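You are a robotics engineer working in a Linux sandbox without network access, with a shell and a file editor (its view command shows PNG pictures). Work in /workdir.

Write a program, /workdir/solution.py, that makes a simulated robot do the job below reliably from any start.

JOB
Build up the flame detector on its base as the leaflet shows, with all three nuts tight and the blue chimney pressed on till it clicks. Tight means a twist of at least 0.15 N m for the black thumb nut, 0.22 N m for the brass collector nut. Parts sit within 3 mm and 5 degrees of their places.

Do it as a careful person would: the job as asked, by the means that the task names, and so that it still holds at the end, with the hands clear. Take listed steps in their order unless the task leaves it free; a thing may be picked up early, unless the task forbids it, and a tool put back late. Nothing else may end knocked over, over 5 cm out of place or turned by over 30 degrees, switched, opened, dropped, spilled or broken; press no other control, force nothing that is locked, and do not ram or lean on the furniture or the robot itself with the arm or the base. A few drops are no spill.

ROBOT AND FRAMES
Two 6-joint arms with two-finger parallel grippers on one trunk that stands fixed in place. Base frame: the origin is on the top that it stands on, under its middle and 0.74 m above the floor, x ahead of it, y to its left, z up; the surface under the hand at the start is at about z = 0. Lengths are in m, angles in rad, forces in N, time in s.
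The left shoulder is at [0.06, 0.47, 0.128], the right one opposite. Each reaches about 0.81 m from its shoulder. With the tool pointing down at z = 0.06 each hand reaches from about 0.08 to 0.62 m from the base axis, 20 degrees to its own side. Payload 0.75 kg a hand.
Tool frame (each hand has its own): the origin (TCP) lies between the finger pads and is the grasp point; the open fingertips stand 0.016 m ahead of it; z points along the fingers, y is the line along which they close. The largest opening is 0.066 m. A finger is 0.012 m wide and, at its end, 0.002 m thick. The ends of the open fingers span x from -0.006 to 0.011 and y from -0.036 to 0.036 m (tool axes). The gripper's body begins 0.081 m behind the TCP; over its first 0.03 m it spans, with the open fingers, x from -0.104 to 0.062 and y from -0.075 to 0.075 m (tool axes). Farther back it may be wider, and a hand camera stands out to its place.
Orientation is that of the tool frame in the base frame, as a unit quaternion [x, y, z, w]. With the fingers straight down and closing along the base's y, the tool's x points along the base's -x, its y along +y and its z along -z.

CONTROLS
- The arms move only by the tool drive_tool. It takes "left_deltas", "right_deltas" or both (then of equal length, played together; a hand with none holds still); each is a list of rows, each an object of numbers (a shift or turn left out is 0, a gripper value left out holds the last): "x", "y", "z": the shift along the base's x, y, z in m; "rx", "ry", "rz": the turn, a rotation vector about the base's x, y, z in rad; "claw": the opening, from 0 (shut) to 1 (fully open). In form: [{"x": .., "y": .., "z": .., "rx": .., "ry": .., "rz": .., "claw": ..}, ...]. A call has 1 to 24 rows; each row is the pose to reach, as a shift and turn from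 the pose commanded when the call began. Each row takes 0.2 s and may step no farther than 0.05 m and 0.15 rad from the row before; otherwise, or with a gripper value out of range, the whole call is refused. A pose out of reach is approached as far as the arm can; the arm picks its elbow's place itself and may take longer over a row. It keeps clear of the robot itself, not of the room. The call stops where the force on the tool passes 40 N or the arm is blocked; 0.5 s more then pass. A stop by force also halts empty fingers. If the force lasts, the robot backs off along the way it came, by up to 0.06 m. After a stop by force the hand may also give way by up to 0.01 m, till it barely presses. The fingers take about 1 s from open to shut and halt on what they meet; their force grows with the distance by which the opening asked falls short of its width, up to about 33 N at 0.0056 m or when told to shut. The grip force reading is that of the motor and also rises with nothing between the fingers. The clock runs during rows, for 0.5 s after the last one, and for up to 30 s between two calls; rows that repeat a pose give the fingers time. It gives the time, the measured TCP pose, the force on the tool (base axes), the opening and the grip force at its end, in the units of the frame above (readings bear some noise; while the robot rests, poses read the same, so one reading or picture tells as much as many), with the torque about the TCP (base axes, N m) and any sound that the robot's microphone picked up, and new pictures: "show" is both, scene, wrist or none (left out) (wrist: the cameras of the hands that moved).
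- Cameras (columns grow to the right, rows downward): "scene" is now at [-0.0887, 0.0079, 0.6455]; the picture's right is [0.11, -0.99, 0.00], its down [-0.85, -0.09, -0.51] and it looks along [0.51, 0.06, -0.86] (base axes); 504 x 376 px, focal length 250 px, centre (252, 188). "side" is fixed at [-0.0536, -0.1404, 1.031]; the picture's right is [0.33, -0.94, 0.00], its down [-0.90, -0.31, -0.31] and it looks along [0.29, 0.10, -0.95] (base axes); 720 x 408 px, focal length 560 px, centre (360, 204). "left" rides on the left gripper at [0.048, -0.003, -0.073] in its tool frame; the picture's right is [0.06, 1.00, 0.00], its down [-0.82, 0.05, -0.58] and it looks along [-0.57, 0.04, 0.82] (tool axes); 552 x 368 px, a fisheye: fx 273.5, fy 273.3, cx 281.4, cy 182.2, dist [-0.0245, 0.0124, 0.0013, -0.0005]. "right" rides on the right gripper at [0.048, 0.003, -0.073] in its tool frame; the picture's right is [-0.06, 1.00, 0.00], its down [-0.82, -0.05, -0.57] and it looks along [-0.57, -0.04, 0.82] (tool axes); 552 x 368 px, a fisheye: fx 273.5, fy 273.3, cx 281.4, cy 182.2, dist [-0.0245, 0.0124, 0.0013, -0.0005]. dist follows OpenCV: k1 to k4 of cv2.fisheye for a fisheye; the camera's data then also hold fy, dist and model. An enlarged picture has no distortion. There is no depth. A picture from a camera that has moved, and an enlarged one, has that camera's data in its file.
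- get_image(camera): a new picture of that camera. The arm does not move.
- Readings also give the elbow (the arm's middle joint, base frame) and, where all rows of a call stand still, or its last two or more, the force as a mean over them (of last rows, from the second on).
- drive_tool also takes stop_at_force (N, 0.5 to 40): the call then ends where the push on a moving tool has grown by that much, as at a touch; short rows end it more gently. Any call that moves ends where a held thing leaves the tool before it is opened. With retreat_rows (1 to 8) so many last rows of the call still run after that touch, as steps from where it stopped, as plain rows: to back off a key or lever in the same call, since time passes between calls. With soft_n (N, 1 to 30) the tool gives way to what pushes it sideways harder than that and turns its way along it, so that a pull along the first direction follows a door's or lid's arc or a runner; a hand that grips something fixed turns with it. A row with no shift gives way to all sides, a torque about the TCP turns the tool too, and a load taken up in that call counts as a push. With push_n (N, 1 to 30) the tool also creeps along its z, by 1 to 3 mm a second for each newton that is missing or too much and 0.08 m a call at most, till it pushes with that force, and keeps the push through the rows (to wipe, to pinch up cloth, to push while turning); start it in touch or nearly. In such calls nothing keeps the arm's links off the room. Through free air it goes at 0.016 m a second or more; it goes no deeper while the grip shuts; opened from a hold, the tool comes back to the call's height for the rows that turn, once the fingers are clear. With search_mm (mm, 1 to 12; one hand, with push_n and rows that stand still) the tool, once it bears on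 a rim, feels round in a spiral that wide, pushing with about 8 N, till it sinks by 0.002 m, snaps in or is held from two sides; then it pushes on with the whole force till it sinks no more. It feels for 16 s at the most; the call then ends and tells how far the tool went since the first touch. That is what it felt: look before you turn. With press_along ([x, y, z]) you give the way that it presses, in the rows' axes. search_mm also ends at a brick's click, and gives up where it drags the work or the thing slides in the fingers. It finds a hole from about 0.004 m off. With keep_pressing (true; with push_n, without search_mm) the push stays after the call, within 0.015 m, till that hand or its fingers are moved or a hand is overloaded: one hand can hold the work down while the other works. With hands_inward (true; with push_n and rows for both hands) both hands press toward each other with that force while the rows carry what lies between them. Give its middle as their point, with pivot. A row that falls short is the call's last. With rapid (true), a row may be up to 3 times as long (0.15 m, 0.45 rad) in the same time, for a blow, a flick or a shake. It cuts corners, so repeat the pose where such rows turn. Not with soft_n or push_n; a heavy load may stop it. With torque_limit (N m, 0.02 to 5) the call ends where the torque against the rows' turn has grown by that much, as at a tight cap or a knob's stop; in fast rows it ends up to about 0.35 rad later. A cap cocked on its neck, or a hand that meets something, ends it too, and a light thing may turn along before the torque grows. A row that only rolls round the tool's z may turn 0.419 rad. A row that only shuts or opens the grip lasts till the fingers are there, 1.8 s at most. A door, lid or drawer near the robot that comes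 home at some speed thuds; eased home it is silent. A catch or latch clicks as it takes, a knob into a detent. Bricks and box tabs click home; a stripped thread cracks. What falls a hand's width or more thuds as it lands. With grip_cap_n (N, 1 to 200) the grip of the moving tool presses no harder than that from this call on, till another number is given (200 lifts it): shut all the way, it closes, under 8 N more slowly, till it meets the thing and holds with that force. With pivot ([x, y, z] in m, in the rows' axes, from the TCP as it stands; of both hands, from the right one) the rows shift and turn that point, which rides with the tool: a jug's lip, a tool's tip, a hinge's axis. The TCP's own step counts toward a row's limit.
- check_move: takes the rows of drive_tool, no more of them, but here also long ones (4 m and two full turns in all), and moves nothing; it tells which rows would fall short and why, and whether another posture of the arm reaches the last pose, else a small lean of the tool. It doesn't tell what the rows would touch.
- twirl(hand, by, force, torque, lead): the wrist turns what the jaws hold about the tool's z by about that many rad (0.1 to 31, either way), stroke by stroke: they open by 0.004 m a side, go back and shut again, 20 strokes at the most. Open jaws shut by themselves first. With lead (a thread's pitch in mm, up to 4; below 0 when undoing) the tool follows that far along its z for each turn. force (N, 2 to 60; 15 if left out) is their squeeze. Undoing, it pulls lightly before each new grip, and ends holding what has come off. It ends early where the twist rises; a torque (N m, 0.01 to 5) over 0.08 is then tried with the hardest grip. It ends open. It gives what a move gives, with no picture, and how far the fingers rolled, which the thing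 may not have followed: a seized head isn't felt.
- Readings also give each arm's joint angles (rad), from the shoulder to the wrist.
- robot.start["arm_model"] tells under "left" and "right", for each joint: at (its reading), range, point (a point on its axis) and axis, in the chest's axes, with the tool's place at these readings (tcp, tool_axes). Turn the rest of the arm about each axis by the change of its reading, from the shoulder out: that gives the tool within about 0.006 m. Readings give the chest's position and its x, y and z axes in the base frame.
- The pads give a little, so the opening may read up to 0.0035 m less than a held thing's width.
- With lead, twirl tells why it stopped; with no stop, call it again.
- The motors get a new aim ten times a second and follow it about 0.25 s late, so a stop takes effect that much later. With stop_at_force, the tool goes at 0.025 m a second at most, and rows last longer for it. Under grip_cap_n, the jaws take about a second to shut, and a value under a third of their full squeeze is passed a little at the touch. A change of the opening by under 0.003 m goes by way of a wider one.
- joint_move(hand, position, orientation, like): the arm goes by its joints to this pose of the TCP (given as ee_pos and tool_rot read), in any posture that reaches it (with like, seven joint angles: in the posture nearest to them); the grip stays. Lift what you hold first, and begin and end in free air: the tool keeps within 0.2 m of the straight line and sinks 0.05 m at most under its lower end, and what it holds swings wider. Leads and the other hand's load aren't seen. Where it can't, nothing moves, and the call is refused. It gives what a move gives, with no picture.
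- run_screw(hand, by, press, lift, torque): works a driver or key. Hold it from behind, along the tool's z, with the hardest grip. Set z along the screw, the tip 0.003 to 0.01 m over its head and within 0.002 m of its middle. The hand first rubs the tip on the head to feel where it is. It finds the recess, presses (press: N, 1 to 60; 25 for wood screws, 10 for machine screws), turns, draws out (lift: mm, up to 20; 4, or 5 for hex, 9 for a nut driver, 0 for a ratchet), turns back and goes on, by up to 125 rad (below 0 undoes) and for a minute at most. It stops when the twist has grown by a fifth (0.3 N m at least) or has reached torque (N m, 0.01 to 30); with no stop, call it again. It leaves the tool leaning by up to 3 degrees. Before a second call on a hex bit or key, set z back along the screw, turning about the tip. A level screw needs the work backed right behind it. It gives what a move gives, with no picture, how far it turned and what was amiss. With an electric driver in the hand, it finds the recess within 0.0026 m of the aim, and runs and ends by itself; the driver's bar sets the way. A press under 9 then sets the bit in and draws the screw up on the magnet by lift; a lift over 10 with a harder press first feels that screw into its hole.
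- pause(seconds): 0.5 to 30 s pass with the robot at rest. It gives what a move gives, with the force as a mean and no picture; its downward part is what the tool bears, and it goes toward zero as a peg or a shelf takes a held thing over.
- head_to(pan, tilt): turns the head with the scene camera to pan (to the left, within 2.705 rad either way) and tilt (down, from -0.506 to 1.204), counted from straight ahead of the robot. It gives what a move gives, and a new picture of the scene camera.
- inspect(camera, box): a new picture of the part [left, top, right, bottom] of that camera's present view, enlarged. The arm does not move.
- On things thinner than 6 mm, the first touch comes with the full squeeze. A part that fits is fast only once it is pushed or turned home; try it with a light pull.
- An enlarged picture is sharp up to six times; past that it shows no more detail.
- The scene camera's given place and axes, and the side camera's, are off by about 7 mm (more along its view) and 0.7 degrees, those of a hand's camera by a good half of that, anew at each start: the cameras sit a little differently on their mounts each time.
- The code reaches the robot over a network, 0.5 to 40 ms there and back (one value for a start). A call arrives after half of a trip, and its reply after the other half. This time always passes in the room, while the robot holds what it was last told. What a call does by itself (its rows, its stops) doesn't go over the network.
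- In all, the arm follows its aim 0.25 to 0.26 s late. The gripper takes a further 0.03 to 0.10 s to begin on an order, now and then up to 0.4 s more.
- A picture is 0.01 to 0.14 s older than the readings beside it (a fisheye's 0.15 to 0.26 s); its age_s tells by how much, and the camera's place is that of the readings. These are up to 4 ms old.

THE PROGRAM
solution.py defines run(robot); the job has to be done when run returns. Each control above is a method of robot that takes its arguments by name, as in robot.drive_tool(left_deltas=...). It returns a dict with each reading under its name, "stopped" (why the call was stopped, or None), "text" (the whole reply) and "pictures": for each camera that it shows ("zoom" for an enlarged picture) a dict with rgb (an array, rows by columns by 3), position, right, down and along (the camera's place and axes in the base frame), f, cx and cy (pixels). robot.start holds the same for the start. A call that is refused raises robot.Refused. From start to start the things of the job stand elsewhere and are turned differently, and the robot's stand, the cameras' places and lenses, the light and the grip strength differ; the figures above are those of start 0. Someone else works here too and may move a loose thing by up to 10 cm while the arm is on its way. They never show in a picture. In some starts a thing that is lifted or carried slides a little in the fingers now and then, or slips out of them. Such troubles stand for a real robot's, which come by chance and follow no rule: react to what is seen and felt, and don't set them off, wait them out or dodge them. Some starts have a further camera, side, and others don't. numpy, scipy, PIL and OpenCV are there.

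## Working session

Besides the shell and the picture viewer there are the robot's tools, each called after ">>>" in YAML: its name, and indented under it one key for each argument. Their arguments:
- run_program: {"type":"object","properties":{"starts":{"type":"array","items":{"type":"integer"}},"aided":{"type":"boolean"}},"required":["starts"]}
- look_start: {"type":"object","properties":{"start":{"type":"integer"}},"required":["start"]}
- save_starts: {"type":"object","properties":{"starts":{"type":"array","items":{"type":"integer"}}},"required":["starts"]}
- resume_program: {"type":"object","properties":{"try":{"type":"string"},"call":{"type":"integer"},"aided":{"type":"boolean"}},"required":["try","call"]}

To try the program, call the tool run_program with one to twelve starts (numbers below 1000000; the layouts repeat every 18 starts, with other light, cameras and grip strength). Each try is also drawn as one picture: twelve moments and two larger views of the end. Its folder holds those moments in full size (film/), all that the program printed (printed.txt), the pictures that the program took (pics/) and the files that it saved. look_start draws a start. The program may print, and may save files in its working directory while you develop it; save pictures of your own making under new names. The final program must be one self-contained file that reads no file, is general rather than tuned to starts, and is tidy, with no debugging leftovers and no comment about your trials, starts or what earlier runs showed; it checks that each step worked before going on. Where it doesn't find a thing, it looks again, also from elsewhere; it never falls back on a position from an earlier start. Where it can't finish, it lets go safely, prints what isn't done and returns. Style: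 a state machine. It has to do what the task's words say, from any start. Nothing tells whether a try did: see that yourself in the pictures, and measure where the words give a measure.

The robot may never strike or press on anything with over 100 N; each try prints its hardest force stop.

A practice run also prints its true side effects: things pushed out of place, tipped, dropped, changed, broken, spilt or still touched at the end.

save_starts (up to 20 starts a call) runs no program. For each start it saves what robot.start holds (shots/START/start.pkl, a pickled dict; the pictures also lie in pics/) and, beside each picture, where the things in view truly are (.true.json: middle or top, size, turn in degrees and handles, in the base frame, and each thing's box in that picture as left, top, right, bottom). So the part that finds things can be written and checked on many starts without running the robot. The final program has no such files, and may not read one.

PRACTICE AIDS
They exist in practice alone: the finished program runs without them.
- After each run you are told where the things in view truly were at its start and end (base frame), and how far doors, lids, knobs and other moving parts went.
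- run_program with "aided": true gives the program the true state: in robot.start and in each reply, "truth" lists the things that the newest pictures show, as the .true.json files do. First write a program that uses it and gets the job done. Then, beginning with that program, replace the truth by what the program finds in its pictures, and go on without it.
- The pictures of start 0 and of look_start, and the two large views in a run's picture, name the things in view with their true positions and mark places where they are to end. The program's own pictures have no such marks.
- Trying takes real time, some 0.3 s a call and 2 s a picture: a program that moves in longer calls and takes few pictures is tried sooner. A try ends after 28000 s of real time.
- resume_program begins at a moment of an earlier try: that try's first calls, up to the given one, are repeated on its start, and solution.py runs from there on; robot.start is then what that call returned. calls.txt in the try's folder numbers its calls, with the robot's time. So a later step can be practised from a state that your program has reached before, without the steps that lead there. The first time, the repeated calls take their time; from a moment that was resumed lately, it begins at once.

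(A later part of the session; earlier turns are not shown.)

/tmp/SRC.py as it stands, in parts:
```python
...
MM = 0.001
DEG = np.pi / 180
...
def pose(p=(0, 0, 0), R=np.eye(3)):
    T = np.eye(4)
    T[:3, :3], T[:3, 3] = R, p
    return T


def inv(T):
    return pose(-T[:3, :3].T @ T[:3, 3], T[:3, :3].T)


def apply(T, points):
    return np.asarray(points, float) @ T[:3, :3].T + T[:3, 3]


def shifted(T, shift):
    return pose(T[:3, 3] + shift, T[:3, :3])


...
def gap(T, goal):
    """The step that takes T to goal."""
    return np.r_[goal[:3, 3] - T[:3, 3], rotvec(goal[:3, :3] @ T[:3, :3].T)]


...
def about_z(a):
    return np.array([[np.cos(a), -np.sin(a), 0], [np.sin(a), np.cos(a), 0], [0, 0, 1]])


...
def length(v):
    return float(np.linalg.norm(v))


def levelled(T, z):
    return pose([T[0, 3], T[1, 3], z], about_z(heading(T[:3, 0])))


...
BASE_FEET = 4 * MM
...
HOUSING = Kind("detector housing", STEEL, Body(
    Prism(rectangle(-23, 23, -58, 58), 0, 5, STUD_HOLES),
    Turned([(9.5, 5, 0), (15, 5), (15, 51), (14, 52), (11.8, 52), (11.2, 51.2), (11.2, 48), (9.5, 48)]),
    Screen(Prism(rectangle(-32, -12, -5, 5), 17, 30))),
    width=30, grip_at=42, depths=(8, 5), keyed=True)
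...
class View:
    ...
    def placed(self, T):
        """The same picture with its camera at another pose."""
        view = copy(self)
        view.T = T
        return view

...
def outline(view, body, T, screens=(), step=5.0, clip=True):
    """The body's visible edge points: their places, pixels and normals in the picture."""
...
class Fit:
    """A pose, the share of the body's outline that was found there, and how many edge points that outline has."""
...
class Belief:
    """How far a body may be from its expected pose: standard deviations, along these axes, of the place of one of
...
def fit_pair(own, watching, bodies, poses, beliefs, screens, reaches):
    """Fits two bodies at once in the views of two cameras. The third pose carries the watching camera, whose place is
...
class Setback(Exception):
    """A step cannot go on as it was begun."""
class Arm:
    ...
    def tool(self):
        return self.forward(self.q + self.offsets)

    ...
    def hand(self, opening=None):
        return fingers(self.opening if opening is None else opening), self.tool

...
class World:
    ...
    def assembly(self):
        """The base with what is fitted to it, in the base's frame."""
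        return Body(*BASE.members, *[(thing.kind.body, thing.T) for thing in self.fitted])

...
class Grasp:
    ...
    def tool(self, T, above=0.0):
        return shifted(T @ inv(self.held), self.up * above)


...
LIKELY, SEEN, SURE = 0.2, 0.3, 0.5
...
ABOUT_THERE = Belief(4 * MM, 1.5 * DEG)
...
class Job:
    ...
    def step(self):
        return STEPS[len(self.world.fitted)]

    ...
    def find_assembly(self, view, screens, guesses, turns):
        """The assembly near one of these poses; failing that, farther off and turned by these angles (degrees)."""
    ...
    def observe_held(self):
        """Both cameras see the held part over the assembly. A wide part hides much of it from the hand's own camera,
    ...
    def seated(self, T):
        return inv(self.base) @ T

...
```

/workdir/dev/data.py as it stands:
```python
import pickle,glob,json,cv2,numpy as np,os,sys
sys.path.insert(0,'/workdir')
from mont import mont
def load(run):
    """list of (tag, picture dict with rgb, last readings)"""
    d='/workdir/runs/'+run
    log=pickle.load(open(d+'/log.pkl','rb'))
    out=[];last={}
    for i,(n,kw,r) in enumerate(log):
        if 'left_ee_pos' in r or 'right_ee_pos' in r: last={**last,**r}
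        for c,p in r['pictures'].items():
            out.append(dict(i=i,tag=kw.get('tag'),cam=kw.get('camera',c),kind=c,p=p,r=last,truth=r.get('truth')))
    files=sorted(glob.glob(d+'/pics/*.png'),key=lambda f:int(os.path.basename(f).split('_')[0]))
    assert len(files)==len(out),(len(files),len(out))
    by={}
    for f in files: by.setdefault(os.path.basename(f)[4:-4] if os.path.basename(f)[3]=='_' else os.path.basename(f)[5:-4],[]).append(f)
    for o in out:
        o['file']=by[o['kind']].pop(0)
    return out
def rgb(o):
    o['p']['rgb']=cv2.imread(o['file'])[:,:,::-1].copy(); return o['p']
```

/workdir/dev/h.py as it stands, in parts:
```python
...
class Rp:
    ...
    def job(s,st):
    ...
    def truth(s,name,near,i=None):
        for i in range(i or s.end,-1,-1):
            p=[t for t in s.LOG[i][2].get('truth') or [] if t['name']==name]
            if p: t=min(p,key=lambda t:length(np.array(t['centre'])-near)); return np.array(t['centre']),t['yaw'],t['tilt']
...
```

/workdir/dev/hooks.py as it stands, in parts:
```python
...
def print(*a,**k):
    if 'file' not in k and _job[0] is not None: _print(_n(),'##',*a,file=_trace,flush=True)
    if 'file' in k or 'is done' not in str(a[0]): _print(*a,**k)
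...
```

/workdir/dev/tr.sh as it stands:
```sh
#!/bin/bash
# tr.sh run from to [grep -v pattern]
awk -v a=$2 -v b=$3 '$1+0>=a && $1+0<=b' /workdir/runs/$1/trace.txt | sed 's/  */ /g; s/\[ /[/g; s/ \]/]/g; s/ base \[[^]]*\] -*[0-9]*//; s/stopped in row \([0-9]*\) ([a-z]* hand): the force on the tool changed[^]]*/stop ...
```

```bash
cd /workdir && cat > dev/t_wide.py <<'E'
"""t_wide.py variant runs: replays the observations of the wide parts"""
exec(open('/workdir/dev/h.py').read())
import os
if sys.argv[1]!='-': exec(open(sys.argv[1]).read())
last={}
_fa=Job.find_assembly
def fa(s,*a): r=_fa(s,*a); last.setdefault('a',[]).append(r); return r
Job.find_assembly=fa
E={}
for run in sys.argv[2:]:
    R=Rp(run); state=None
    for st in R.states:
        if st['what'] in('hover','insert'): state=st['what']
        if st['what']!='observe_held' or len(st['fitted']) not in (1,2): continue
        if os.environ.get('ONLY') and state!=os.environ['ONLY']: continue
        j=R.job(st); k=j.step.kind; t0=time.process_time(); last.clear(); known=j.world.base
        try: j.observe_held()
        except Setback as e: print(run,R.end,'setback',e); continue
        T=j.arm.tool@j.held; t=R.truth(k.name,apply(T,k.middle)); bb=R.truth('detector base',0); S=j.seated(T)
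        B=pose([*bb[0][:2],0.004],about_z((bb[1]+90)*DEG)); e=(apply(S,k.middle)-apply(inv(B),t[0]))/MM-(np.array([1.5,0,1.7]) if k is HOUSING else 0)
        tb=j.base[:3,3]+e*MM; w,m=last['a'][:2]
        E.setdefault((k.name,state),[]).append(length(e))
        if length(e)>float(os.environ.get('OVER',2.5)): print(run,R.end,k.name[-7:],state,'err',e,'| known',(known[:3,3]-tb)/MM,'watched',(w.T[:3,3]-tb)/MM,'mine',(m.T[:3,3]-tb)/MM,'%.2f %d'%(m.support,m.count),'cpu %.1f'%(time.process_time()-t0),flush=True)
for k,v in E.items(): print(k,len(v),'median %.2f mean %.2f'%(np.median(v),np.mean(v)),np.sort(v)[::-1][:5])
E
cd runs; A=$(ls -d 016* 019*5[0-9]); B=$(ls -d 017* 019*[46][0-9]); cd ..; export OMP_NUM_THREADS=1 OPENBLAS_NUM_THREADS=1; (OVER=0 ONLY=hover python3 dev/t_wide.py - $A > /tmp/wa.txt &  OVER=0 ONLY=hover python3 dev/t_wide.py - $B > /tmp/wb.txt; wait); cat /tmp/wa.txt /tmp/wb.txt | sed 's/  */ /g; s/\[ /[/g; s/_start/:/'
```

```text
016:24 82 gasket hover err [-0.3 -0.3 0.6] | known [-0.2 -0.2 -0.8] watched [-0. -0. -0.7] mine [0.1 0.1 -1.3] 0.87 50 cpu 0.9
016:24 113 housing hover err [0.8 0.4 0. ] | known [-0.9 1.9 0.3] watched [-1.3 1.1 0.7] mine [-0.8 -0.4 0.1] 0.87 353 cpu 0.9
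016:24 126 housing hover err [0.9 -0.1 -0.9] | known [-1.2 0.8 1.1] watched [-0.8 1.8 1.8] mine [-0.9 0.2 1.1] 0.80 229 cpu 1.0
016:24 139 housing hover err [0.3 0. -0.5] | known [-1.1 0.7 1.1] watched [-1.5 -0.1 2.3] mine [-0.3 0.1 0.7] 0.94 154 cpu 1.1
016:25 82 gasket hover err [0.4 -0.6 1.4] | known [-0.1 0.5 -0.5] watched [-0.2 0.3 -0.2] mine [-0.4 0.7 -1.3] 0.91 44 cpu 0.8
016:25 112 housing hover err [0.1 -0.5 -0.2] | known [-0.4 0.1 0.7] watched [-0.8 -1.3 0.8] mine [0.1 0.3 0.5] 0.92 48 cpu 1.1
016:26 83 gasket hover err [1.1 1.1 0.3] | known [-1.1 1.2 -0.3] watched [-0.9 1.1 -0.9] mine [-1.1 0.5 -0.1] 0.85 49 cpu 1.0
016:26 112 housing hover err [0.9 0.8 -0.1] | known [-2.1 -2.7 0.3] watched [-2. -2.1 -0.3] mine [-0.9 -0.7 -0.3] 0.74 249 cpu 1.2
016:27 90 gasket hover err [-1.4 -1.5 1.1] | known [1.5 0.2 -0. ] watched [1.5 -0.1 -0.1] mine [1.3 0.5 -1.2] 0.92 44 cpu 1.0
016:27 120 housing hover err [0.7 0. -0.4] | known [-1.5 0. 1. ] watched [-1.9 -1.1 1.6] mine [-0.6 0.1 0.5] 0.78 307 cpu 1.6
016:31 91 gasket hover err [0. 0.2 0.5] | known [-0.3 0.7 -0.2] watched [-0.1 1.2 -0.3] mine [0.1 0.7 0.1] 0.88 41 cpu 0.9
016:31 157 housing hover err [0.6 0.3 -0.5] | known [-0.7 -1.7 1.1] watched [-3. -2.8 -2.1] mine [-0.5 -0.2 0.3] 0.84 264 cpu 1.0
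016:32 78 gasket hover err [-0.2 -0.8 1.4] | known [0.1 -0.2 -0.7] watched [0.4 -0.3 -0.4] mine [0.3 -0. -0.9] 0.86 46 cpu 1.0
016:32 108 housing hover err [0.8 0.6 -0.7] | known [-1.5 -1. 0.8] watched [-1.7 -1.4 0.5] mine [-0.8 -0.7 0.9] 0.81 357 cpu 1.3
016:33 80 gasket hover err [0.7 0.4 0.4] | known [-1.1 0.1 -0.7] watched [-0.1 -2.5 -3.3] mine [-0.9 -0.3 -1.1] 0.86 49 cpu 1.1
016:33 110 housing hover err [0.5 0.4 -0.4] | known [-0.6 -0.3 0.5] watched [-1. -1.7 1. ] mine [-0.5 -0.4 0.5] 0.96 127 cpu 1.2
016:34 81 gasket hover err [-0.7 -2.8 1.1] | known [-0.1 0.3 0.2] watched [0.1 1. -0.7] mine [-0. 0.2 -0.1] 0.95 40 cpu 1.3
016:34 107 housing hover err [-0.2 -0.1 -0.1] | known [0.1 -0.5 1.2] watched [-0.1 0.2 0.3] mine [0. 0.4 -1. ] 0.85 114 cpu 1.6
016:35 86 gasket hover err [0.8 2. -0.3] | known [-0.5 0.6 -0.3] watched [-0.3 1. -0.6] mine [-1.1 -1.3 -1.6] 0.91 75 cpu 1.3
016:35 135 housing hover err [1.3 0.1 -1. ] | known [-2. -0.3 1.6] watched [-2.8 -3.5 -1.5] mine [-1.5 0. 0.8] 0.79 282 cpu 1.6
019:50 87 gasket hover err [0.9 -1.2 0.3] | known [-1.4 1.4 -0.5] watched [-1.5 1.3 -0.4] mine [4.2 -2.5 -4.1] 0.71 146 cpu 1.5
019:50 113 housing hover err [0.3 -0. -1. ] | known [-0.4 -0.2 1.1] watched [-0.8 -0.7 1. ] mine [-0.3 -0. 0.6] 0.77 366 cpu 1.1
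019:51 81 gasket hover err [-5.7 -9.8 4.8] | known [-2. -0.6 -0.2] watched [-1.8 -5. 0.5] mine [6.7 3.6 -5.5] 0.87 50 cpu 1.3
019:53 90 gasket hover err [-0.7 -3.3 1.4] | known [0.9 1. -0.3] watched [1. 0.9 -0.5] mine [1. 1. -0.4] 0.95 39 cpu 0.8
019:53 177 housing hover err [0.2 -0. -0.3] | known [-0. -0.6 1. ] watched [-1.9 -3.4 -3. ] mine [-0.2 0.1 0.3] 0.83 269 cpu 1.1
019:56 83 gasket hover err [0.4 -0. 0.9] | known [-1. -0.1 -1.1] watched [-1. -0.2 -0.6] mine [-0.4 0.2 -0.8] 0.87 53 cpu 0.7
019:56 113 housing hover err [-0.2 -0.1 0.1] | known [0.8 -0.7 -0.1] watched [0.6 -0.7 0.3] mine [0.2 -0. 0.3] 0.82 280 cpu 0.8
019:58 82 gasket hover err [-3.7 -7.2 3.8] | known [-1.1 -0.4 -1.3] watched [4. 0.7 0.8] mine [3.7 0.7 -3.2] 0.88 111 cpu 0.8
019:58 111 housing hover err [-0.4 -0.2 -0.4] | known [0.4 1. 0.3] watched [0.4 -0.5 1.2] mine [0.3 -0. 0.9] 0.83 322 cpu 1.1
('red gasket', 'hover') 14 median 1.61 mean 2.99 [12.3 8.9 3.6 3.1 2.3]
('detector housing', 'hover') 15 median 0.78 mean 0.81 [1.6 1.3 1.2 1.2 1.1]
017:36 83 gasket hover err [0.1 0.1 0.8] | known [-0.1 0.2 -0.4] watched [0.5 0.2 -0.2] mine [0. -0.1 -0.5] 0.89 103 cpu 1.0
017:36 113 housing hover err [0.4 0.7 -0.2] | known [-0.7 -0.8 0.8] watched [-1.3 -3.4 1.7] mine [-0.4 -0.6 0.1] 0.75 286 cpu 1.6
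017:37 86 gasket hover err [-1.3 -1.9 1. ] | known [1.7 -1.2 -0.4] watched [8.1 -2.7 8.9] mine [5.7 -4.1 -6.4] 0.81 124 cpu 1.3
017:37 122 housing hover err [-0.7 -1.9 0.8] | known [-0.2 1.1 0.3] watched [-0.3 1.7 -0.3] mine [0.6 1.2 0.7] 0.79 252 cpu 1.3
017:38 82 gasket hover err [0.4 1.1 -0.4] | known [-0.9 0. 0. ] watched [-1. 0. 0.2] mine [3.1 -0.2 -0.6] 0.67 67 cpu 1.3
017:38 114 housing hover err [1.1 -0.1 -0.4] | known [-0.5 0.6 1.3] watched [-0.7 0.7 1.1] mine [-0.9 -0.2 1. ] 0.93 64 cpu 1.3
017:39 87 gasket hover err [0.2 -0.3 0.1] | known [-0.4 0.6 0.4] watched [-0.6 0.6 0.9] mine [-0.1 0.9 0.5] 0.86 48 cpu 1.1
017:39 115 housing hover err [0.9 0.8 -0.7] | known [-1.4 -1.9 0.7] watched [-1.6 -2.8 0.9] mine [-1. -0.7 0.7] 0.77 275 cpu 1.6
017:40 82 gasket hover err [0.5 -0.2 0.4] | known [-1. -0.3 -0.8] watched [0.5 1.3 6.3] mine [-0.7 -0.1 -1. ] 0.94 41 cpu 1.3
017:40 113 housing hover err [1. -0.9 -0.2] | known [-1.2 0.4 0.5] watched [-1.3 -0.9 1.4] mine [-0.8 1. -0.7] 0.79 114 cpu 1.6
017:41 86 gasket hover err [0.3 -0.1 0.4] | known [-1.3 0.6 -0.7] watched [-1.5 0.7 -0.7] mine [-0.4 -0. -0.7] 0.92 40 cpu 1.3
017:41 111 housing hover err [0.6 0.7 -0.3] | known [-2.1 -2. 0.8] watched [-2.7 -2.5 1.3] mine [-0.5 -0.6 0.7] 0.93 151 cpu 1.2
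017:46 83 gasket hover err [2.2 4.9 -1.6] | known [2.2 -0.8 -0.2] watched [-1.3 -3.2 11. ] mine [4.8 -7.8 5.1] 0.55 183 cpu 1.0
017:46 113 housing hover err [0.1 -0.6 0.1] | known [-1. 0.5 0.4] watched [-1.8 -0.9 1. ] mine [-0. 0.5 -0.2] 0.92 178 cpu 1.3
017:47 87 gasket hover err [-1.4 -5.1 1.6] | known [-0. -0.5 0.2] watched [4.4 1. 10.6] mine [8.6 9.2 1. ] 0.87 89 cpu 1.3
017:47 99 gasket hover err [-0.4 -1.3 1.1] | known [0.3 0.6 -0.3] watched [0. -2. 0.2] mine [0.5 -0.2 -0.5] 0.83 52 cpu 1.0
017:47 125 housing hover err [0.7 -0.4 0.4] | known [-0.3 0.1 0.9] watched [-0.3 0.5 1.7] mine [-0.6 0.1 0.3] 0.78 344 cpu 2.1
017:47 143 housing hover err [0.9 -0.3 -0.9] | known [-0.8 0.5 1.4] watched [-0.8 -0. 1.1] mine [-0.8 0.3 0.8] 0.80 269 cpu 1.3
017:48 93 gasket hover err [0.2 -0.3 0.4] | known [-1.1 -0. -1. ] watched [-0.8 0.3 -0.7] mine [-0.3 0.3 -0.6] 0.80 54 cpu 0.8
017:48 122 housing hover err [0.2 0.2 -0.3] | known [0.3 -0.2 0. ] watched [0.3 -0. 0.6] mine [-0.1 -0.2 0.3] 0.82 316 cpu 1.5
019:49 83 gasket hover err [-0.1 0.1 0.4] | known [-0.1 0.4 -0.3] watched [0. 0.4 0.4] mine [0.2 -0. -0.1] 0.90 43 cpu 1.0
019:49 111 housing hover err [0.1 0.2 -0.3] | known [-0.1 0.7 0.7] watched [-0.2 1. 0.6] mine [-0.1 -0.2 0.3] 0.82 351 cpu 1.1
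019:60 82 gasket hover err [-0.6 -0.5 0.4] | known [0.7 0.2 -0.3] watched [0.8 0.2 0.3] mine [0.9 0.6 0.9] 0.88 61 cpu 0.7
019:60 114 housing hover err [0.1 0.1 0.8] | known [-0.3 -1.4 -0.4] watched [-1. -3.1 0.5] mine [-0.1 -0.1 -0.8] 0.84 259 cpu 0.8
019:62 85 gasket hover err [0.1 0.9 -0.1] | known [-1.2 1.1 0.1] watched [-0.8 1. 0.7] mine [0.2 -6.7 1.4] 0.64 132 cpu 0.9
019:62 120 housing hover err [0.1 0.3 -0.2] | known [1.7 -2.3 -0.3] watched [1.4 -4.4 0.8] mine [-0.1 -0.4 -0.5] 0.79 357 cpu 0.8
019:64 82 gasket hover err [-0.1 0.4 0.1] | known [-0.3 0.5 -1.6] watched [5.7 -1. 0.6] mine [8.2 -5.6 1.2] 0.60 99 cpu 0.9
019:64 114 housing hover err [0.5 -0. -0.4] | known [-0.3 -0.5 -0.1] watched [-0. -0.1 0.5] mine [-0.5 0. 0.3] 0.91 200 cpu 0.8
('red gasket', 'hover') 14 median 0.87 mean 1.59 [5.6 5.5 2.5 1.7 1.2]
('detector housing', 'hover') 14 median 0.85 mean 0.94 [2.2 1.4 1.3 1.3 1.1]
```

```bash
cd /workdir && cat > /tmp/v1.py <<'E'
HID=int(os.environ.get('HID',150)); PR=float(os.environ.get('PR',4))
def align(self, own, watching, poses):
    screens = [self.arm.hand()] + [(self.step.kind.body, T) for T in poses]
    known, any_turn = self.world.base, range(-15, 16, 3)
    watched = self.find_assembly(watching[0], screens, [known], any_turn)
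    self.hidden=False
    if watched.support < SEEN:
        watching, mine = [], self.find_assembly(own[0], screens, [known], any_turn)
    else:
        guesses = [T for T in (known, watched.T) if length(gap(T, watched.T)[3:]) < 3.5 * DEG]
        mine = self.find_assembly(own[0], screens, guesses, (0, -2, 2))
        n=len(outline(own[0], self.world.assembly(), guesses[0], screens)[0]); mine.count=n
        if n < HID:
            mine=Fit(guesses[0],1,n); self.hidden=True
    if mine.support < SEEN or watching and length(gap(mine.T, watched.T)[3:]) > 6 * DEG:
        raise Setback("the hand's camera does not find the assembly")
    self.base = mine.T
    if watching:
        self.link = np.clip(self.link + gap(watched.T, mine.T)[:3], -12 * MM, 12 * MM)
    return [view.placed(mine.T @ inv(watched.T) @ view.T) for view in watching]
Job.align=align
def refine(self, own, watching, T, belief, shifts=(np.zeros(3),)):
    bodies, fits = (self.world.assembly(), self.step.kind.body), []
    for number, shift in enumerate(shifts):
        base, moved = shifted(self.base, shift), [view.placed(shifted(view.T, shift)) for view in watching]
        found = fit_pair(own, moved, bodies, [base, T, base], [Belief(PR*MM,1.5*DEG) if self.hidden else ABOUT_THERE, belief, ABOUT_THERE],
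                         [self.arm.hand()], (10, 6, 4, 3, 2, 2))
        fits.append((found[2].support + 0.02 * (number == 0), found))
    base, part, _ = max(fits, key=lambda pair: pair[0])[1]
    self.base, self.world.base = base.T, levelled(base.T, BASE_FEET)
    return part
Job.refine=refine
E
cd runs; A=$(ls -d 016* 017* 019*); cd ..; export OMP_NUM_THREADS=1 OPENBLAS_NUM_THREADS=1; (OVER=1.8 PR=4 python3 dev/t_wide.py /tmp/v1.py $A > /tmp/wa.txt &  OVER=1.8 PR=1.5 python3 dev/t_wide.py /tmp/v1.py $A > /tmp/wb.txt; wait); cat /tmp/wa.txt /tmp/wb.txt | sed 's/  */ /g; s/\[ /[/g; s/_start/:/'
```

```text
016:24 129 housing insert err [-3.5 -1.5 0.3] | known [3.8 0.5 0. ] watched [4.4 1.2 -1.2] mine [3.5 1.4 -0.4] 0.78 211 cpu 1.5
016:25 82 gasket hover err [-0.9 -1.9 1.8] | known [1.2 0.3 -0.5] watched [1.1 0.1 -0.2] mine [1. 0.5 -1.3] 0.91 42 cpu 0.8
016:26 83 gasket hover err [-0.5 -1.6 1.2] | known [0.8 1.1 -0.3] watched [1. 0.9 -0.9] mine [0.8 0.3 -0.1] 0.85 50 cpu 0.7
016:26 122 housing insert err [-2.1 -0.8 -1.6] | known [2.7 1.3 1.3] watched [0.8 -4.3 3.3] mine [2.1 1.1 0.2] 0.65 298 cpu 1.0
016:27 90 gasket hover err [-1.3 -3.5 1.1] | known [1.5 0.9 0. ] watched [1.5 0.6 -0.1] mine [1.3 1.2 -1.1] 0.92 47 cpu 0.8
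016:34 81 gasket hover err [-0.3 -3.4 0.8] | known [0.4 0.8 0.2] watched [0.6 1.6 -0.7] mine [0.5 0.7 -0. ] 0.95 40 cpu 0.9
016:34 115 housing insert err [-2.8 -1.1 -1.6] | known [2.7 1.4 0.9] watched [0.5 -3.8 3.9] mine [3. 1.6 0. ] 0.84 219 cpu 1.2
017:36 83 gasket hover err [-0.9 -1. 1.2] | known [0.9 0.2 -0.3] watched [1.6 0.2 -0.1] mine [1.1 -0.1 -0.4] 0.89 67 cpu 0.7
017:36 127 housing insert err [1.1 0.1 -1.6] | known [-1.1 -0. 2.1] watched [-2.2 -1.7 2.9] mine [-1.1 -0.1 1.6] 0.77 331 cpu 1.1
017:37 86 gasket hover err [-1.1 -1.2 0.9] | known [1.5 -1.2 -0.4] watched [8. -2.7 8.9] mine [5.5 -4.1 -6.4] 0.81 46 cpu 1.0
017:37 122 housing hover err [-0.7 -1.9 0.8] | known [-0.2 1.1 0.3] watched [-0.3 1.7 -0.3] mine [0.6 1.2 0.7] 0.79 232 cpu 1.1
017:47 90 gasket insert err [-1.9 -4.5 2.6] | known [2.4 4.5 -0.1] watched [9.7 8.7 0.6] mine [1.4 5.8 -1.2] 0.55 213 cpu 0.9
017:47 99 gasket hover err [-0.5 -1.4 1.1] | known [0.4 0.6 -0.3] watched [0.1 -2.1 0.2] mine [0.5 -0.3 -0.5] 0.83 52 cpu 0.7
019:49 83 gasket hover err [-1.3 -1.3 0.8] | known [1.2 0.3 -0.3] watched [1.3 0.3 0.4] mine [1.5 -0.1 -0.1] 0.90 46 cpu 0.7
019:53 90 gasket hover err [-0.7 -3.2 1.4] | known [0.9 1. -0.3] watched [1. 0.9 -0.5] mine [1. 1. -0.4] 0.95 39 cpu 0.7
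019:58 82 gasket hover err [-1.3 -1.5 1.5] | known [0.8 0.1 -1.2] watched [5.9 1.2 0.9] mine [5.6 1.1 -3.2] 0.88 43 cpu 0.8
019:58 86 gasket insert err [0.1 -2.5 1.1] | known [4.6 8.7 -1.3] watched [4.8 4. -4.4] mine [-0.1 5.3 -1.5] 0.66 217 cpu 1.1
('red gasket', 'hover') 28 median 1.28 mean 1.51 [3.9 3.6 3.5 2.8 2.5]
('red gasket', 'insert') 54 median 0.90 mean 1.05 [5.5 2.8 1.7 1.6 1.6]
('detector housing', 'hover') 29 median 0.81 mean 0.87 [2.2 1.6 1.4 1.3 1.3]
('detector housing', 'insert') 56 median 0.90 mean 1.08 [3.9 3.4 2.8 1.9 1.7]
016:24 129 housing insert err [-3.5 -1.5 0.3] | known [3.8 0.5 0. ] watched [4.4 1.2 -1.2] mine [3.5 1.4 -0.4] 0.78 211 cpu 1.4
016:25 82 gasket hover err [-0.7 -1.4 1.6] | known [1. 0.4 -0.4] watched [0.9 0.2 -0.2] mine [0.7 0.6 -1.3] 0.91 42 cpu 0.8
016:26 83 gasket hover err [-0.5 -1.4 1.2] | known [0.7 1.1 -0.3] watched [0.9 1. -0.9] mine [0.7 0.3 -0.1] 0.85 50 cpu 0.7
016:26 122 housing insert err [-2.1 -0.8 -1.6] | known [2.7 1.3 1.3] watched [0.8 -4.3 3.3] mine [2.1 1.1 0.2] 0.65 298 cpu 1.0
016:27 90 gasket hover err [-1.1 -3. 0.9] | known [1.3 1. 0. ] watched [1.3 0.6 -0. ] mine [1.1 1.2 -1.1] 0.92 47 cpu 0.8
016:34 81 gasket hover err [-0.1 -2.6 0.5] | known [0.2 0.9 0.2] watched [0.4 1.6 -0.7] mine [0.3 0.8 -0. ] 0.95 40 cpu 0.9
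016:34 115 housing insert err [-2.8 -1.1 -1.6] | known [2.7 1.4 0.9] watched [0.5 -3.8 3.9] mine [3. 1.6 0. ] 0.84 219 cpu 1.2
017:36 127 housing insert err [1.1 0.1 -1.6] | known [-1.1 -0. 2.1] watched [-2.2 -1.7 2.9] mine [-1.1 -0.1 1.6] 0.77 331 cpu 1.1
017:37 122 housing hover err [-0.7 -1.9 0.8] | known [-0.2 1.1 0.3] watched [-0.3 1.7 -0.3] mine [0.6 1.2 0.7] 0.79 232 cpu 1.1
017:47 90 gasket insert err [-1.9 -4.5 2.6] | known [2.4 4.5 -0.1] watched [9.7 8.7 0.6] mine [1.4 5.8 -1.2] 0.55 213 cpu 0.9
019:53 90 gasket hover err [-0.5 -2.6 1.1] | known [0.6 1.1 -0.3] watched [0.8 1. -0.5] mine [0.7 1.1 -0.4] 0.95 39 cpu 0.7
019:58 82 gasket hover err [-1.2 -1.2 1.4] | known [0.7 0.1 -1.2] watched [5.7 1.2 0.9] mine [5.5 1.2 -3.2] 0.88 43 cpu 0.7
019:58 86 gasket insert err [0.1 -2.5 1.1] | known [4.6 8.7 -1.3] watched [4.8 4. -4.4] mine [-0.1 5.3 -1.5] 0.66 217 cpu 0.9
('red gasket', 'hover') 28 median 1.07 mean 1.30 [3.3 2.9 2.6 2.3 2.2]
('red gasket', 'insert') 54 median 0.90 mean 1.05 [5.5 2.8 1.7 1.6 1.6]
('detector housing', 'hover') 29 median 0.81 mean 0.87 [2.2 1.6 1.4 1.3 1.3]
('detector housing', 'insert') 56 median 0.90 mean 1.08 [3.9 3.4 2.8 1.9 1.7]
```

```bash
cd /workdir && cat > /tmp/a2.py <<'E'
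import pickle,sys,numpy as np,glob,re
out=[]
for d in sorted(glob.glob('/workdir/runs/01[679]_*')):
    L=pickle.load(open(d+'/log.pkl','rb')); tr=open(d+'/trace.txt').read()
    S=[(int(a),int(b)) for a,b in re.findall(r'(\d+)\s+settle calls (\d+)',tr)]
    idx={i for a,b in S for i in range(a-b+1,a+1)}
    if d.endswith('start51'): idx|={82,83,84,85}
    prev=L[0][2]
    for i,(n,k,r) in enumerate(L):
        if n=='drive_tool' and i in idx:
            side='left' if 'left_deltas' in k else 'right'; z=k[side+'_deltas'][-1]['z']
            out.append(((r[side+'_ee_pos'][2]-prev[side+'_ee_pos'][2]-z)*1e3,r[side+'_contact_force'][2],d[-11:],i))
        if 'left_ee_pos' in r: prev=r
print(len(out)); a=np.array([o[:2] for o in out]); print(np.percentile(a,[1,50,90,99],axis=0))
for o in sorted(out)[::-1][:22]: print('%.1f %.1f'%o[:2],*o[2:])
print()
for o in sorted(out,key=lambda o:-o[1])[:14]: print('%.1f %.1f'%o[:2],*o[2:])
E
python3 /tmp/a2.py; cat runs/019_start53/printed.txt; W=170 dev/tr.sh 019_start53 108 200 'plan|settle|exam'
```

```text
2031
[[-3.68019371 -0.7       ]
 [ 0.08065891  1.7       ]
 [ 1.44119252  2.5       ]
 [ 3.71900243  3.4       ]]
116.2 -2.0 017_start46 455
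98.6 -1.4 019_start60 454
98.0 -1.8 017_start36 470
92.2 -2.1 017_start38 527
87.1 -1.3 017_start36 486
16.5 2.2 017_start41 395
16.5 0.9 017_start41 112
15.7 1.9 017_start39 417
15.4 1.4 016_start27 600
14.7 2.3 016_start27 428
12.8 1.4 016_start24 440
9.9 11.5 019_start51 82
8.6 21.9 019_start51 83
6.4 4.9 016_start26 400
5.3 0.8 019_start60 334
4.9 1.2 017_start38 405
4.1 1.8 016_start25 442
4.1 1.5 016_start24 441
4.0 0.8 017_start36 471
3.8 1.3 016_start25 258
3.7 1.4 017_start37 446
3.7 2.5 017_start40 47

8.6 21.9 019_start51 83
-9.0 16.0 019_start51 84
9.9 11.5 019_start51 82
2.9 9.9 019_start58 83
1.9 9.8 019_start58 84
0.8 9.4 017_start47 92
1.1 8.8 017_start47 91
-9.0 6.4 019_start51 85
1.1 6.3 017_start47 88
1.5 5.6 016_start26 401
6.4 4.9 016_start26 400
-6.5 4.2 017_start36 472
-0.2 3.9 017_start40 73
0.5 3.6 017_start38 75
Step 3: the part slipped out of the fingers.
Step 3: the part slipped out of the fingers.
MODE 0 None
clicked True ['snap']
The flame detector is built up.
calls 710 wall 3256 cpu 291
109 push [0 -0.1 -23.6] went [0.8 -1.4 -23.9] F [0.2 -1.3 2] w 44.9 TRUE [-113 130 2] yaw -30 tilt 7
111 rise 25 went [-0.3 4 24.8] w 0.0
111 == CARRY 2 left t 221.8
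112 in hand 0.23 held [2.9 0 7.6] axis [0.1 0] change [0 0 0] [0 0 0] w 0.0
112 == HOVER 2 left t 221.8
113 STOPPED drive_tool stopped in row 1 (left hand): the held thing left the tool; the commanded pose is now the measured one
113 ## Step 3: the part slipped out of the fingers.
113 == RECOVER 2 left t 223.8
115 rise 40 went [-1.1 2.2 39.9] w 7.8
115 == SURVEY 2 left t 227.0
130 parts nut [6 -3 1] 18/16 chim [4 -2 0] 1/0 hous [8 2 -5] 8/7 insu [5 -3 0] 0/0 insu [5 -4 0] 1/0 nut [7 0 0] 3/0 nut [5 -1 0] 2/0 tube [8 2 -1] 2/0
130 == CHOOSE 2 left t 237.8
133 == PICK 2 left t 256.9
139 push [0 -0.2 -24.2] went [0.4 -1.5 -25] F [-0.5 0.2 3.2] w 44.6 TRUE [-117 134 1] yaw -28 tilt 7
141 rise 25 went [-0.4 4.9 23.8] w 29.2
141 == CARRY 2 left t 278.9
142 in hand 0.65 held [1.2 0 6.9] axis [0.2 0.4] change [-0.3 -0.3 -0.2] [0.4 0 -0.1] w 29.2
142 == HOVER 2 left t 278.9
144 STOPPED drive_tool stopped in row 9 (left hand): the held thing left the tool; the commanded pose is now the measured one
144 ## Step 3: the part slipped out of the fingers.
144 == RECOVER 2 left t 286.5
146 rise 40 went [-0.6 3 45.5] w 7.8
146 == SURVEY 2 left t 289.7
162 parts nut [6 -3 1] 18/16 chim [4 -2 0] 1/0 hous [7 2 0] 1/0 insu [5 -3 0] 0/0 insu [5 -4 0] 1/0 nut [7 0 0] 3/0 nut [5 -1 0] 2/0 tube [8 2 -1] 2/0
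162 == CHOOSE 2 left t 304.6
165 == PICK 2 left t 317.1
170 push [0.1 0.1 -22.9] went [0.6 -0.1 -23.1] F [0.2 -1.2 2.3] w 45.0 TRUE [-124 142 -4] yaw -16 tilt 0
172 rise 25 went [-1.4 3.7 23.1] w 28.5
172 == CARRY 2 left t 334.2
173 in hand 0.61 held [2.5 0.1 7.8] axis [-0.1 0] change [-0.4 0 0] [0 0.3 -0.3] w 28.5
173 == HOVER 2 left t 334.2
177 obs [0.59, 0.83, (0.65, 0.63)] p [1.1 -6.7 90.4] tilt 1.8 yaw -0.3 change [0 -0.1 -0.2] [0.1 -0.2 0] TRUE [-1 -6 89] yaw 0 tilt 2
177 == INSERT 2 left t 343.7
180 obs [0.63, 0.82, (0.68, 0.64)] p [-1 -0.3 59.3] tilt 0.4 yaw 0.2 change [0.1 0 -0.1] [0 0 0] TRUE [-3 0 58] yaw 0 tilt 1
183 push [-0.1 0 -17.9] went [-0.1 0.6 -8.9] F [0.2 -1.1 0.3] w 28.5 ['stop14] TRUE [-2 1 48] yaw 0 tilt 0
184 push [0 0 -9] went [0 -0.1 0] F [-0.2 0.3 0.6] w 28.5 ['stop7] TRUE [-2 1 48] yaw 0 tilt 0
186 obs [0.62, 0.81, (0.67, 0.59)] p [0.1 0.7 49.6] tilt 0.3 yaw 0.1 change [-0.1 0.1 0.5] [-0.1 0.3 0] TRUE [-2 1 48] yaw 0 tilt 0
188 rise 36 went [1 -0.4 38.5] w 38.4
189 == CHECK 2 left t 367.3
191 placed [0.69, 0.77, (0.71, 0.71)] p [-0.1 0.7 43.4] tilt 0.5 yaw 0.0 TRUE [-2 1 42] yaw 0 tilt 0
191 ## Step 3 is done: the detector housing is in its place.
191 == CHOOSE 3 left t 367.3
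194 == PICK 3 left t 379.9
200 push [0 -0.1 -13.3] went [1 2.3 -14.5] F [0.5 -1.3 3] w 37.2 TRUE [-86 -22 -4] yaw 136 tilt 0
```

```bash
cd /workdir && cat dev/x_centre.py; sed -n 296,310p src/g_job.py; python3 dev/t_tube.py $(cd runs; ls -d 019* | grep -v 51); for s in 49 50 53 56 58 60 62 64; do echo "-- $s"; grep -v '^calls' runs/019_start$s/printed.txt | cut -c1-150 | tail -8; done
```

```text
# ---- dev only: experiment with a tube left off-centre on purpose ----
_X={}
_obs_tube,_centre,_press=Job.observe_tube,Job.centre,Job.press
def _mode(j): return _X.setdefault('mode',(0,1,2,0,2)[int(abs(j.robot.start['pictures']['scene']['rgb'].sum()))%5])
def observe_tube(j):
    off=_obs_tube(j)
    if _mode(j) and not _X.get('done'): off-=_X.setdefault('bias',0.7*MM*j.arm.tool[:3,1])@j.arm.tool[:3,1]
    return off
def centre(j):
    print('MODE',_mode(j),_X.get('done')); r=_centre(j); _X['done']=True; return r
def press(j):
    r=_press(j); print('clicked',j.clicked,j.sounds)
    if _mode(j)==1 and not j.clicked and not _X.get('crept'):
        _X['crept']=True
        for k in range(3):
            j.straddle(); arm=j.arm; arm.grip(0)
            for _ in range(8):
                if j.clicked and arm.force[2]>12 or arm.force[2]>CLICK_FORCE: break
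                arm.push(-5*MM*Z,CLICK_FORCE)
            for _ in range((1,3,0)[k]): arm.note(j.robot.pause(seconds=30))
            for _ in range(5*(k==2)): arm.roll([(0,0.4),(0,-0.4),(0,0)])
            arm.drive([np.r_[0.3*MM*max(0.0,arm.force[2])*Z,0,0,0]]*2)
            j.let_go(j.thing.T); print('creep',k,j.clicked,j.sounds)
            if j.clicked: break
    return r
Job.observe_tube,Job.centre,Job.press=observe_tube,centre,press

    def centre(self):
        """Nudges the tube to the middle of the brass nut, along two lines in turn. The chimney, which goes over the
        tube, stays clicked on the nut only if the two are in line."""
        arm, T, span = self.planner.turning(self.step)
        before = np.inf
        for turn in (0, min(span, np.pi / 2)) * 4:
            self.look_down(arm, shifted(T, 0.035 * Z) @ pose(R=about_z(turn)))
            off = self.observe_tube()
            if max(abs(off), abs(before)) < IN_LINE:
                break
            before = self.nudge(np.sign(off)) if abs(off) > IN_LINE else off
        self.in_line = True
        return self.screw

019_start49 ['snap'] 0.53  | h 90.3 own cross -0.24 along  1.11 (0.70 0.65) [-1.   -0.54]  wat  1.01 [-0.99 -0.26] | h 86.3 own cross -0.51 along  0.12 (0.79 0.74) [-0.18  0.5 ]  wat -0.29 [-0.31  0.02]
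019_start50 ['pop'] 0.72  | h 90.4 own cross -0.52 along  0.96 (0.76 0.63) [-0.82 -0.72]  wat  0.91 [-0.76 -0.51] | h 85.4 own cross -0.65 along  0.29 (0.66 0.71) [-0.44  0.56]  wat -0.29 [-0.24  0.17]
019_start53 ['snap'] 0.08  | h 89.8 own cross -0.04 along -0.32 (0.58 0.59) [-0.01 -0.32]  wat  0.32 [-0.12 -0.49] | h 86.4 own cross -0.01 along -0.08 (0.91 0.77) [ 0.08 -0.  ]  wat  0.11 [-0.05 -0.44]
019_start56 ['snap'] 0.48  | h 90.1 own cross -0.36 along  0.68 (0.68 0.58) [-0.74 -0.2 ]  wat  0.60 [-0.45 -0.44] | h 86.3 own cross -0.45 along  0.16 (0.86 0.73) [-0.19  0.44]  wat -0.33 [-0.33  0.07]
019_start58 ['snap'] 0.06  | h 90.7 own cross  0.89 along  0.36 (0.73 0.61) [ 0.59 -0.76]  wat -0.69 [-1.    3.65] | h 86.0 own cross -0.06 along -0.01 (0.88 0.78) [0.01 0.06]  wat  0.08 [ 0.09 -0.  ]
019_start60 ['snap'] 0.62  | h 90.9 own cross  0.20 along  0.24 (0.70 0.63) [-0.03 -0.31]  wat  0.08 [-0.04 -0.11] | h 86.2 own cross -0.61 along  0.13 (0.85 0.75) [-0.19  0.59]  wat -0.36 [-0.37  0.05]
019_start62 ['snap'] 0.34  | h 90.7 own cross  0.55 along  0.73 (0.83 0.78) [-0.71 -0.58]  wat  0.87 [-0.95  0.  ] | h 86.3 own cross -0.31 along  0.14 (0.79 0.73) [-0.14  0.31]  wat -0.18 [-0.18  0.03]
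019_start64 ['pop'] 0.72  | h 91.0 own cross -0.18 along  0.21 (0.79 0.67) [-0.28 -0.01]  wat  0.20 [-0.35  0.36] | h 86.3 own cross -0.71 along -0.11 (0.83 0.72) [-0.55 -0.47]  wat  2.36 [-2.17 -0.93]
-- 49
MODE 1 None
clicked False ['snap', 'pop']
creep 0 False ['snap', 'pop', 'snap', 'pop']
creep 1 True ['snap', 'pop', 'snap', 'pop', 'snap']
The flame detector is built up.
-- 50
MODE 2 None
clicked False ['snap', 'pop']
clicked False ['snap', 'pop', 'snap', 'pop']
The blue chimney does not sit right.
The brass collector nut does not come loose.
Not done: blue chimney
-- 53
Step 3: the part slipped out of the fingers.
Step 3: the part slipped out of the fingers.
MODE 0 None
clicked True ['snap']
The flame detector is built up.
-- 56
MODE 2 None
clicked True ['snap']
The flame detector is built up.
-- 58
MODE 2 None
clicked True ['snap']
The flame detector is built up.
-- 60
MODE 1 None
clicked False ['snap', 'pop']
creep 0 False ['snap', 'pop', 'snap', 'pop']
creep 1 False ['snap', 'pop', 'snap', 'pop', 'snap', 'pop']
creep 2 True ['snap', 'pop', 'snap', 'pop', 'snap', 'pop', 'snap']
The flame detector is built up.
-- 62
MODE 2 None
clicked True ['snap']
The flame detector is built up.
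-- 64
MODE 2 None
clicked False ['snap', 'pop']
clicked False ['snap', 'pop', 'snap', 'pop']
The blue chimney does not sit right.
The brass collector nut does not come loose.
Not done: blue chimney
```

```bash
cd /workdir && for s in 50 64; do n=$(grep -n LOOSEN runs/019_start$s/trace.txt | head -1 | cut -d: -f2 | cut -d' ' -f1); W=170 dev/tr.sh 019_start$s $n 2000 'plan|settle|exam' | head -12; done; grep -n "CENTRE" runs/019_start58/trace.txt; n=$(grep CENTRE runs/019_start58/trace.txt | head -1 | cut -d' ' -f1); W=150 dev/tr.sh 019_start58 $n $((n+110)) 'plan|settle|exam|grip|roll|rise' | head -60
```

```text
688 == CHOOSE 9 left t 1401.1
688 == LOOSEN 9 left t 1401.1
694 placed [0.63, 0.62, (0.56, 0.69)] p [0.4 -0.3 85.4] tilt 0.0 yaw 0.0 TRUE [0 0 86] yaw 261 tilt 0
699 push [0 0 -19.5] went [0 0.1 -19.4] F [0.7 -0.2 1.9] w 47.1 TRUE [0 0 86] yaw 261 tilt 0
700 roll [(45, 0.2), (0, 0.0)] M -0.23 w 36.1 tcp [0.1 -0.7 119.8] F [-0.9 1 2] g 33 TRUE [0 0 86] yaw 265 tilt 0
701 roll [(45, 0.2), (0, 0.0)] M -0.26 w 36.1 tcp [0.5 -0.6 119.5] F [0.2 0.4 2.1] g 33 TRUE [0 0 86] yaw 265 tilt 0
702 roll [(45, 0.2), (0, 0.0)] M -0.24 w 36.1 tcp [0.4 -0.5 119.2] F [-0.3 -0.5 1.6] g 33 TRUE [0 0 86] yaw 266 tilt 0
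702 ## The brass collector nut does not come loose.
702 == GIVE_UP 9 left t 1431.3
702 ## Not done: blue chimney
704 rise 50 went [-0.1 1.3 49.1] w 44.3
707 ## calls 708 wall 3335 cpu 322
727 == CHOOSE 9 right t 1457.7
727 == LOOSEN 9 right t 1457.7
733 placed [0.61, 0.69, (0.55, 0.63)] p [0.7 1 86.3] tilt 0.4 yaw 0.0 TRUE [0 1 86] yaw 241 tilt 0
738 push [0 0 -21] went [-1.5 -1.7 -20.8] F [0.8 -1.1 0.8] w 47.0 TRUE [0 1 86] yaw 241 tilt 0
739 roll [(45, 0.2), (0, 0.0)] M -0.25 w 35.8 tcp [0.7 0.8 120.3] F [1 1 1.4] g 33 TRUE [0 1 86] yaw 245 tilt 0
740 roll [(45, 0.2), (0, 0.0)] M -0.22 w 35.8 tcp [0.8 0.8 118.6] F [-0.9 -0.9 -0.3] g 33 TRUE [1 0 86] yaw 246 tilt 0
741 roll [(45, 0.2), (0, 0.0)] M -0.28 w 35.8 tcp [0.5 1.1 118.3] F [0.1 -1.7 -0.2] g 33 TRUE [1 0 86] yaw 245 tilt 0
741 ## The brass collector nut does not come loose.
741 == GIVE_UP 9 right t 1487.9
741 ## Not done: blue chimney
743 rise 50 went [-1.3 0.6 51.9] w 44.3
746 ## calls 747 wall 3427 cpu 303
351:547 == CENTRE 8 left t 1227.5
547 == CENTRE 8 left t 1227.5
547 ## MODE 2 None
553 placed [0.63, 0.66, (0.56, 0.67)] p [0.6 0.3 88.1] tilt 0.3 yaw -0.1 TRUE [1 1 88] yaw 236 tilt 0
554 tube off -0.85 raw y -0.15 x -0.35 xy [0.37, -0.08] above 6.8 sup 0.75 0.90 top in tool [-2.6 -2.1 32.2]
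557 push [0 0 -7] went [0.1 -0.1 -7.8] F [-0.5 -1.5 3] w 46.5 TRUE [1 1 88] yaw 236 tilt 0
558 tube off -0.86 raw y -0.16 x -0.40 xy [0.42, -0.08] above 6.7 sup 0.71 0.88 top in tool [3.2 -2.3 18.5]
561 tube off -0.86 raw y -0.15 x -0.34 xy [0.36, -0.09] above 6.8 sup 0.69 0.87 top in tool [3.1 -2.8 17.4]
564 tube off -0.69 raw y 0.02 x -0.46 xy [0.45, 0.1] above 6.7 sup 0.70 0.88 top in tool [4 -3.3 17]
567 tube off -0.70 raw y 0.01 x -0.47 xy [0.46, 0.1] above 6.8 sup 0.70 0.88 top in tool [3.9 -4.2 16.8]
570 tube off -0.71 raw y -0.01 x -0.52 xy [0.51, 0.09] above 6.7 sup 0.70 0.88 top in tool [3.3 -4.6 17]
573 tube off -0.69 raw y 0.02 x -0.47 xy [0.46, 0.1] above 6.7 sup 0.71 0.88 top in tool [3.8 -5.1 17.1]
580 placed [0.64, 0.75, (0.63, 0.55)] p [0.5 0.2 88.5] tilt 0.1 yaw -0.0 TRUE [1 1 88] yaw 232 tilt 0
581 tube off 0.35 raw y 0.33 x -0.11 xy [0.35, -0.05] above 6.7 sup 0.63 0.88 top in tool [2.2 4.1 45.8]
585 push [0 0 -4.8] went [-0.3 0.8 -5.7] F [0.1 -1.2 1.7] w 46.7 TRUE [1 1 88] yaw 232 tilt 0
586 tube off 0.34 raw y 0.34 x -0.21 xy [0.37, -0.14] above 6.5 sup 0.62 0.77 top in tool [3.1 2.4 18.8]
589 tube off 0.34 raw y 0.34 x -0.13 xy [0.36, -0.07] above 6.7 sup 0.62 0.77 top in tool [2.6 1.5 18]
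592 tube off 0.34 raw y 0.34 x -0.12 xy [0.35, -0.06] above 6.7 sup 0.63 0.78 top in tool [2.4 1.4 17.5]
595 tube off -0.12 raw y -0.13 x -0.35 xy [-0.06, -0.37] above 6.7 sup 0.65 0.79 top in tool [2.6 1 16.8]
602 placed [0.65, 0.64, (0.55, 0.67)] p [0.4 0.3 87.5] tilt 0.2 yaw -0.0 TRUE [1 1 88] yaw 228 tilt 0
603 tube off -0.90 raw y -0.19 x 0.05 xy [-0.01, -0.19] above 6.8 sup 0.71 0.91 top in tool [2.4 0.9 46.4]
605 push [0 0 -6.7] went [-0.2 1.8 -7.5] F [1 -0.7 2.8] w 47.1 TRUE [1 1 88] yaw 228 tilt 0
606 tube off -0.90 raw y -0.20 x -0.04 xy [0.08, -0.19] above 6.7 sup 0.72 0.87 top in tool [2.6 -3.4 18.3]
609 tube off -0.90 raw y -0.20 x -0.00 xy [0.04, -0.19] above 6.8 sup 0.72 0.87 top in tool [2.8 -3.7 17]
612 tube off -0.97 raw y -0.26 x -0.01 xy [0.06, -0.26] above 6.8 sup 0.71 0.87 top in tool [3.2 -4.4 16.8]
615 tube off -0.85 raw y -0.14 x -0.08 xy [0.1, -0.12] above 6.7 sup 0.70 0.87 top in tool [3.5 -4.7 17]
618 tube off -0.70 raw y 0.02 x -0.12 xy [0.11, 0.04] above 6.8 sup 0.69 0.88 top in tool [3.3 -4.9 16.8]
621 tube off -0.69 raw y 0.03 x -0.14 xy [0.13, 0.05] above 6.8 sup 0.69 0.88 top in tool [3.3 -5.2 17]
628 placed [0.65, 0.72, (0.61, 0.58)] p [0.7 0.2 88.6] tilt 0.2 yaw -0.1 TRUE [1 1 88] yaw 224 tilt 0
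629 tube off 0.02 raw y -0.00 x -0.11 xy [0.02, -0.11] above 6.7 sup 0.63 0.89 top in tool [1.2 5 45.8]
635 placed [0.65, 0.65, (0.54, 0.67)] p [0.3 0.1 87.8] tilt 0.2 yaw -0.0 TRUE [1 1 88] yaw 224 tilt 0
636 tube off -0.67 raw y 0.04 x -0.10 xy [0.09, 0.05] above 6.8 sup 0.72 0.90 top in tool [0.6 0.4 34.8]
639 push [0 0 -5.9] went [0.8 -0.2 -6.3] F [0.4 -1 1.7] w 46.7 TRUE [1 1 88] yaw 224 tilt 0
640 tube off -0.68 raw y 0.02 x -0.17 xy [0.16, 0.05] above 6.7 sup 0.70 0.89 top in tool [2.8 -2.3 19.2]
643 tube off -0.68 raw y 0.03 x -0.10 xy [0.09, 0.04] above 6.8 sup 0.70 0.89 top in tool [4.3 -2.9 18.1]
646 tube off -0.68 raw y 0.03 x -0.10 xy [0.09, 0.05] above 6.8 sup 0.68 0.89 top in tool [4 -4.1 16.8]
649 tube off -0.67 raw y 0.03 x -0.09 xy [0.09, 0.05] above 6.8 sup 0.70 0.87 top in tool [3.7 -2.6 16.9]
652 tube off -0.65 raw y 0.05 x -0.11 xy [0.1, 0.07] above 6.8 sup 0.70 0.87 top in tool [3.7 -1.7 16.9]
655 tube off -0.60 raw y 0.10 x -0.01 xy [-0.0, 0.1] above 6.8 sup 0.71 0.87 top in tool [3.6 -1.4 16.9]
```

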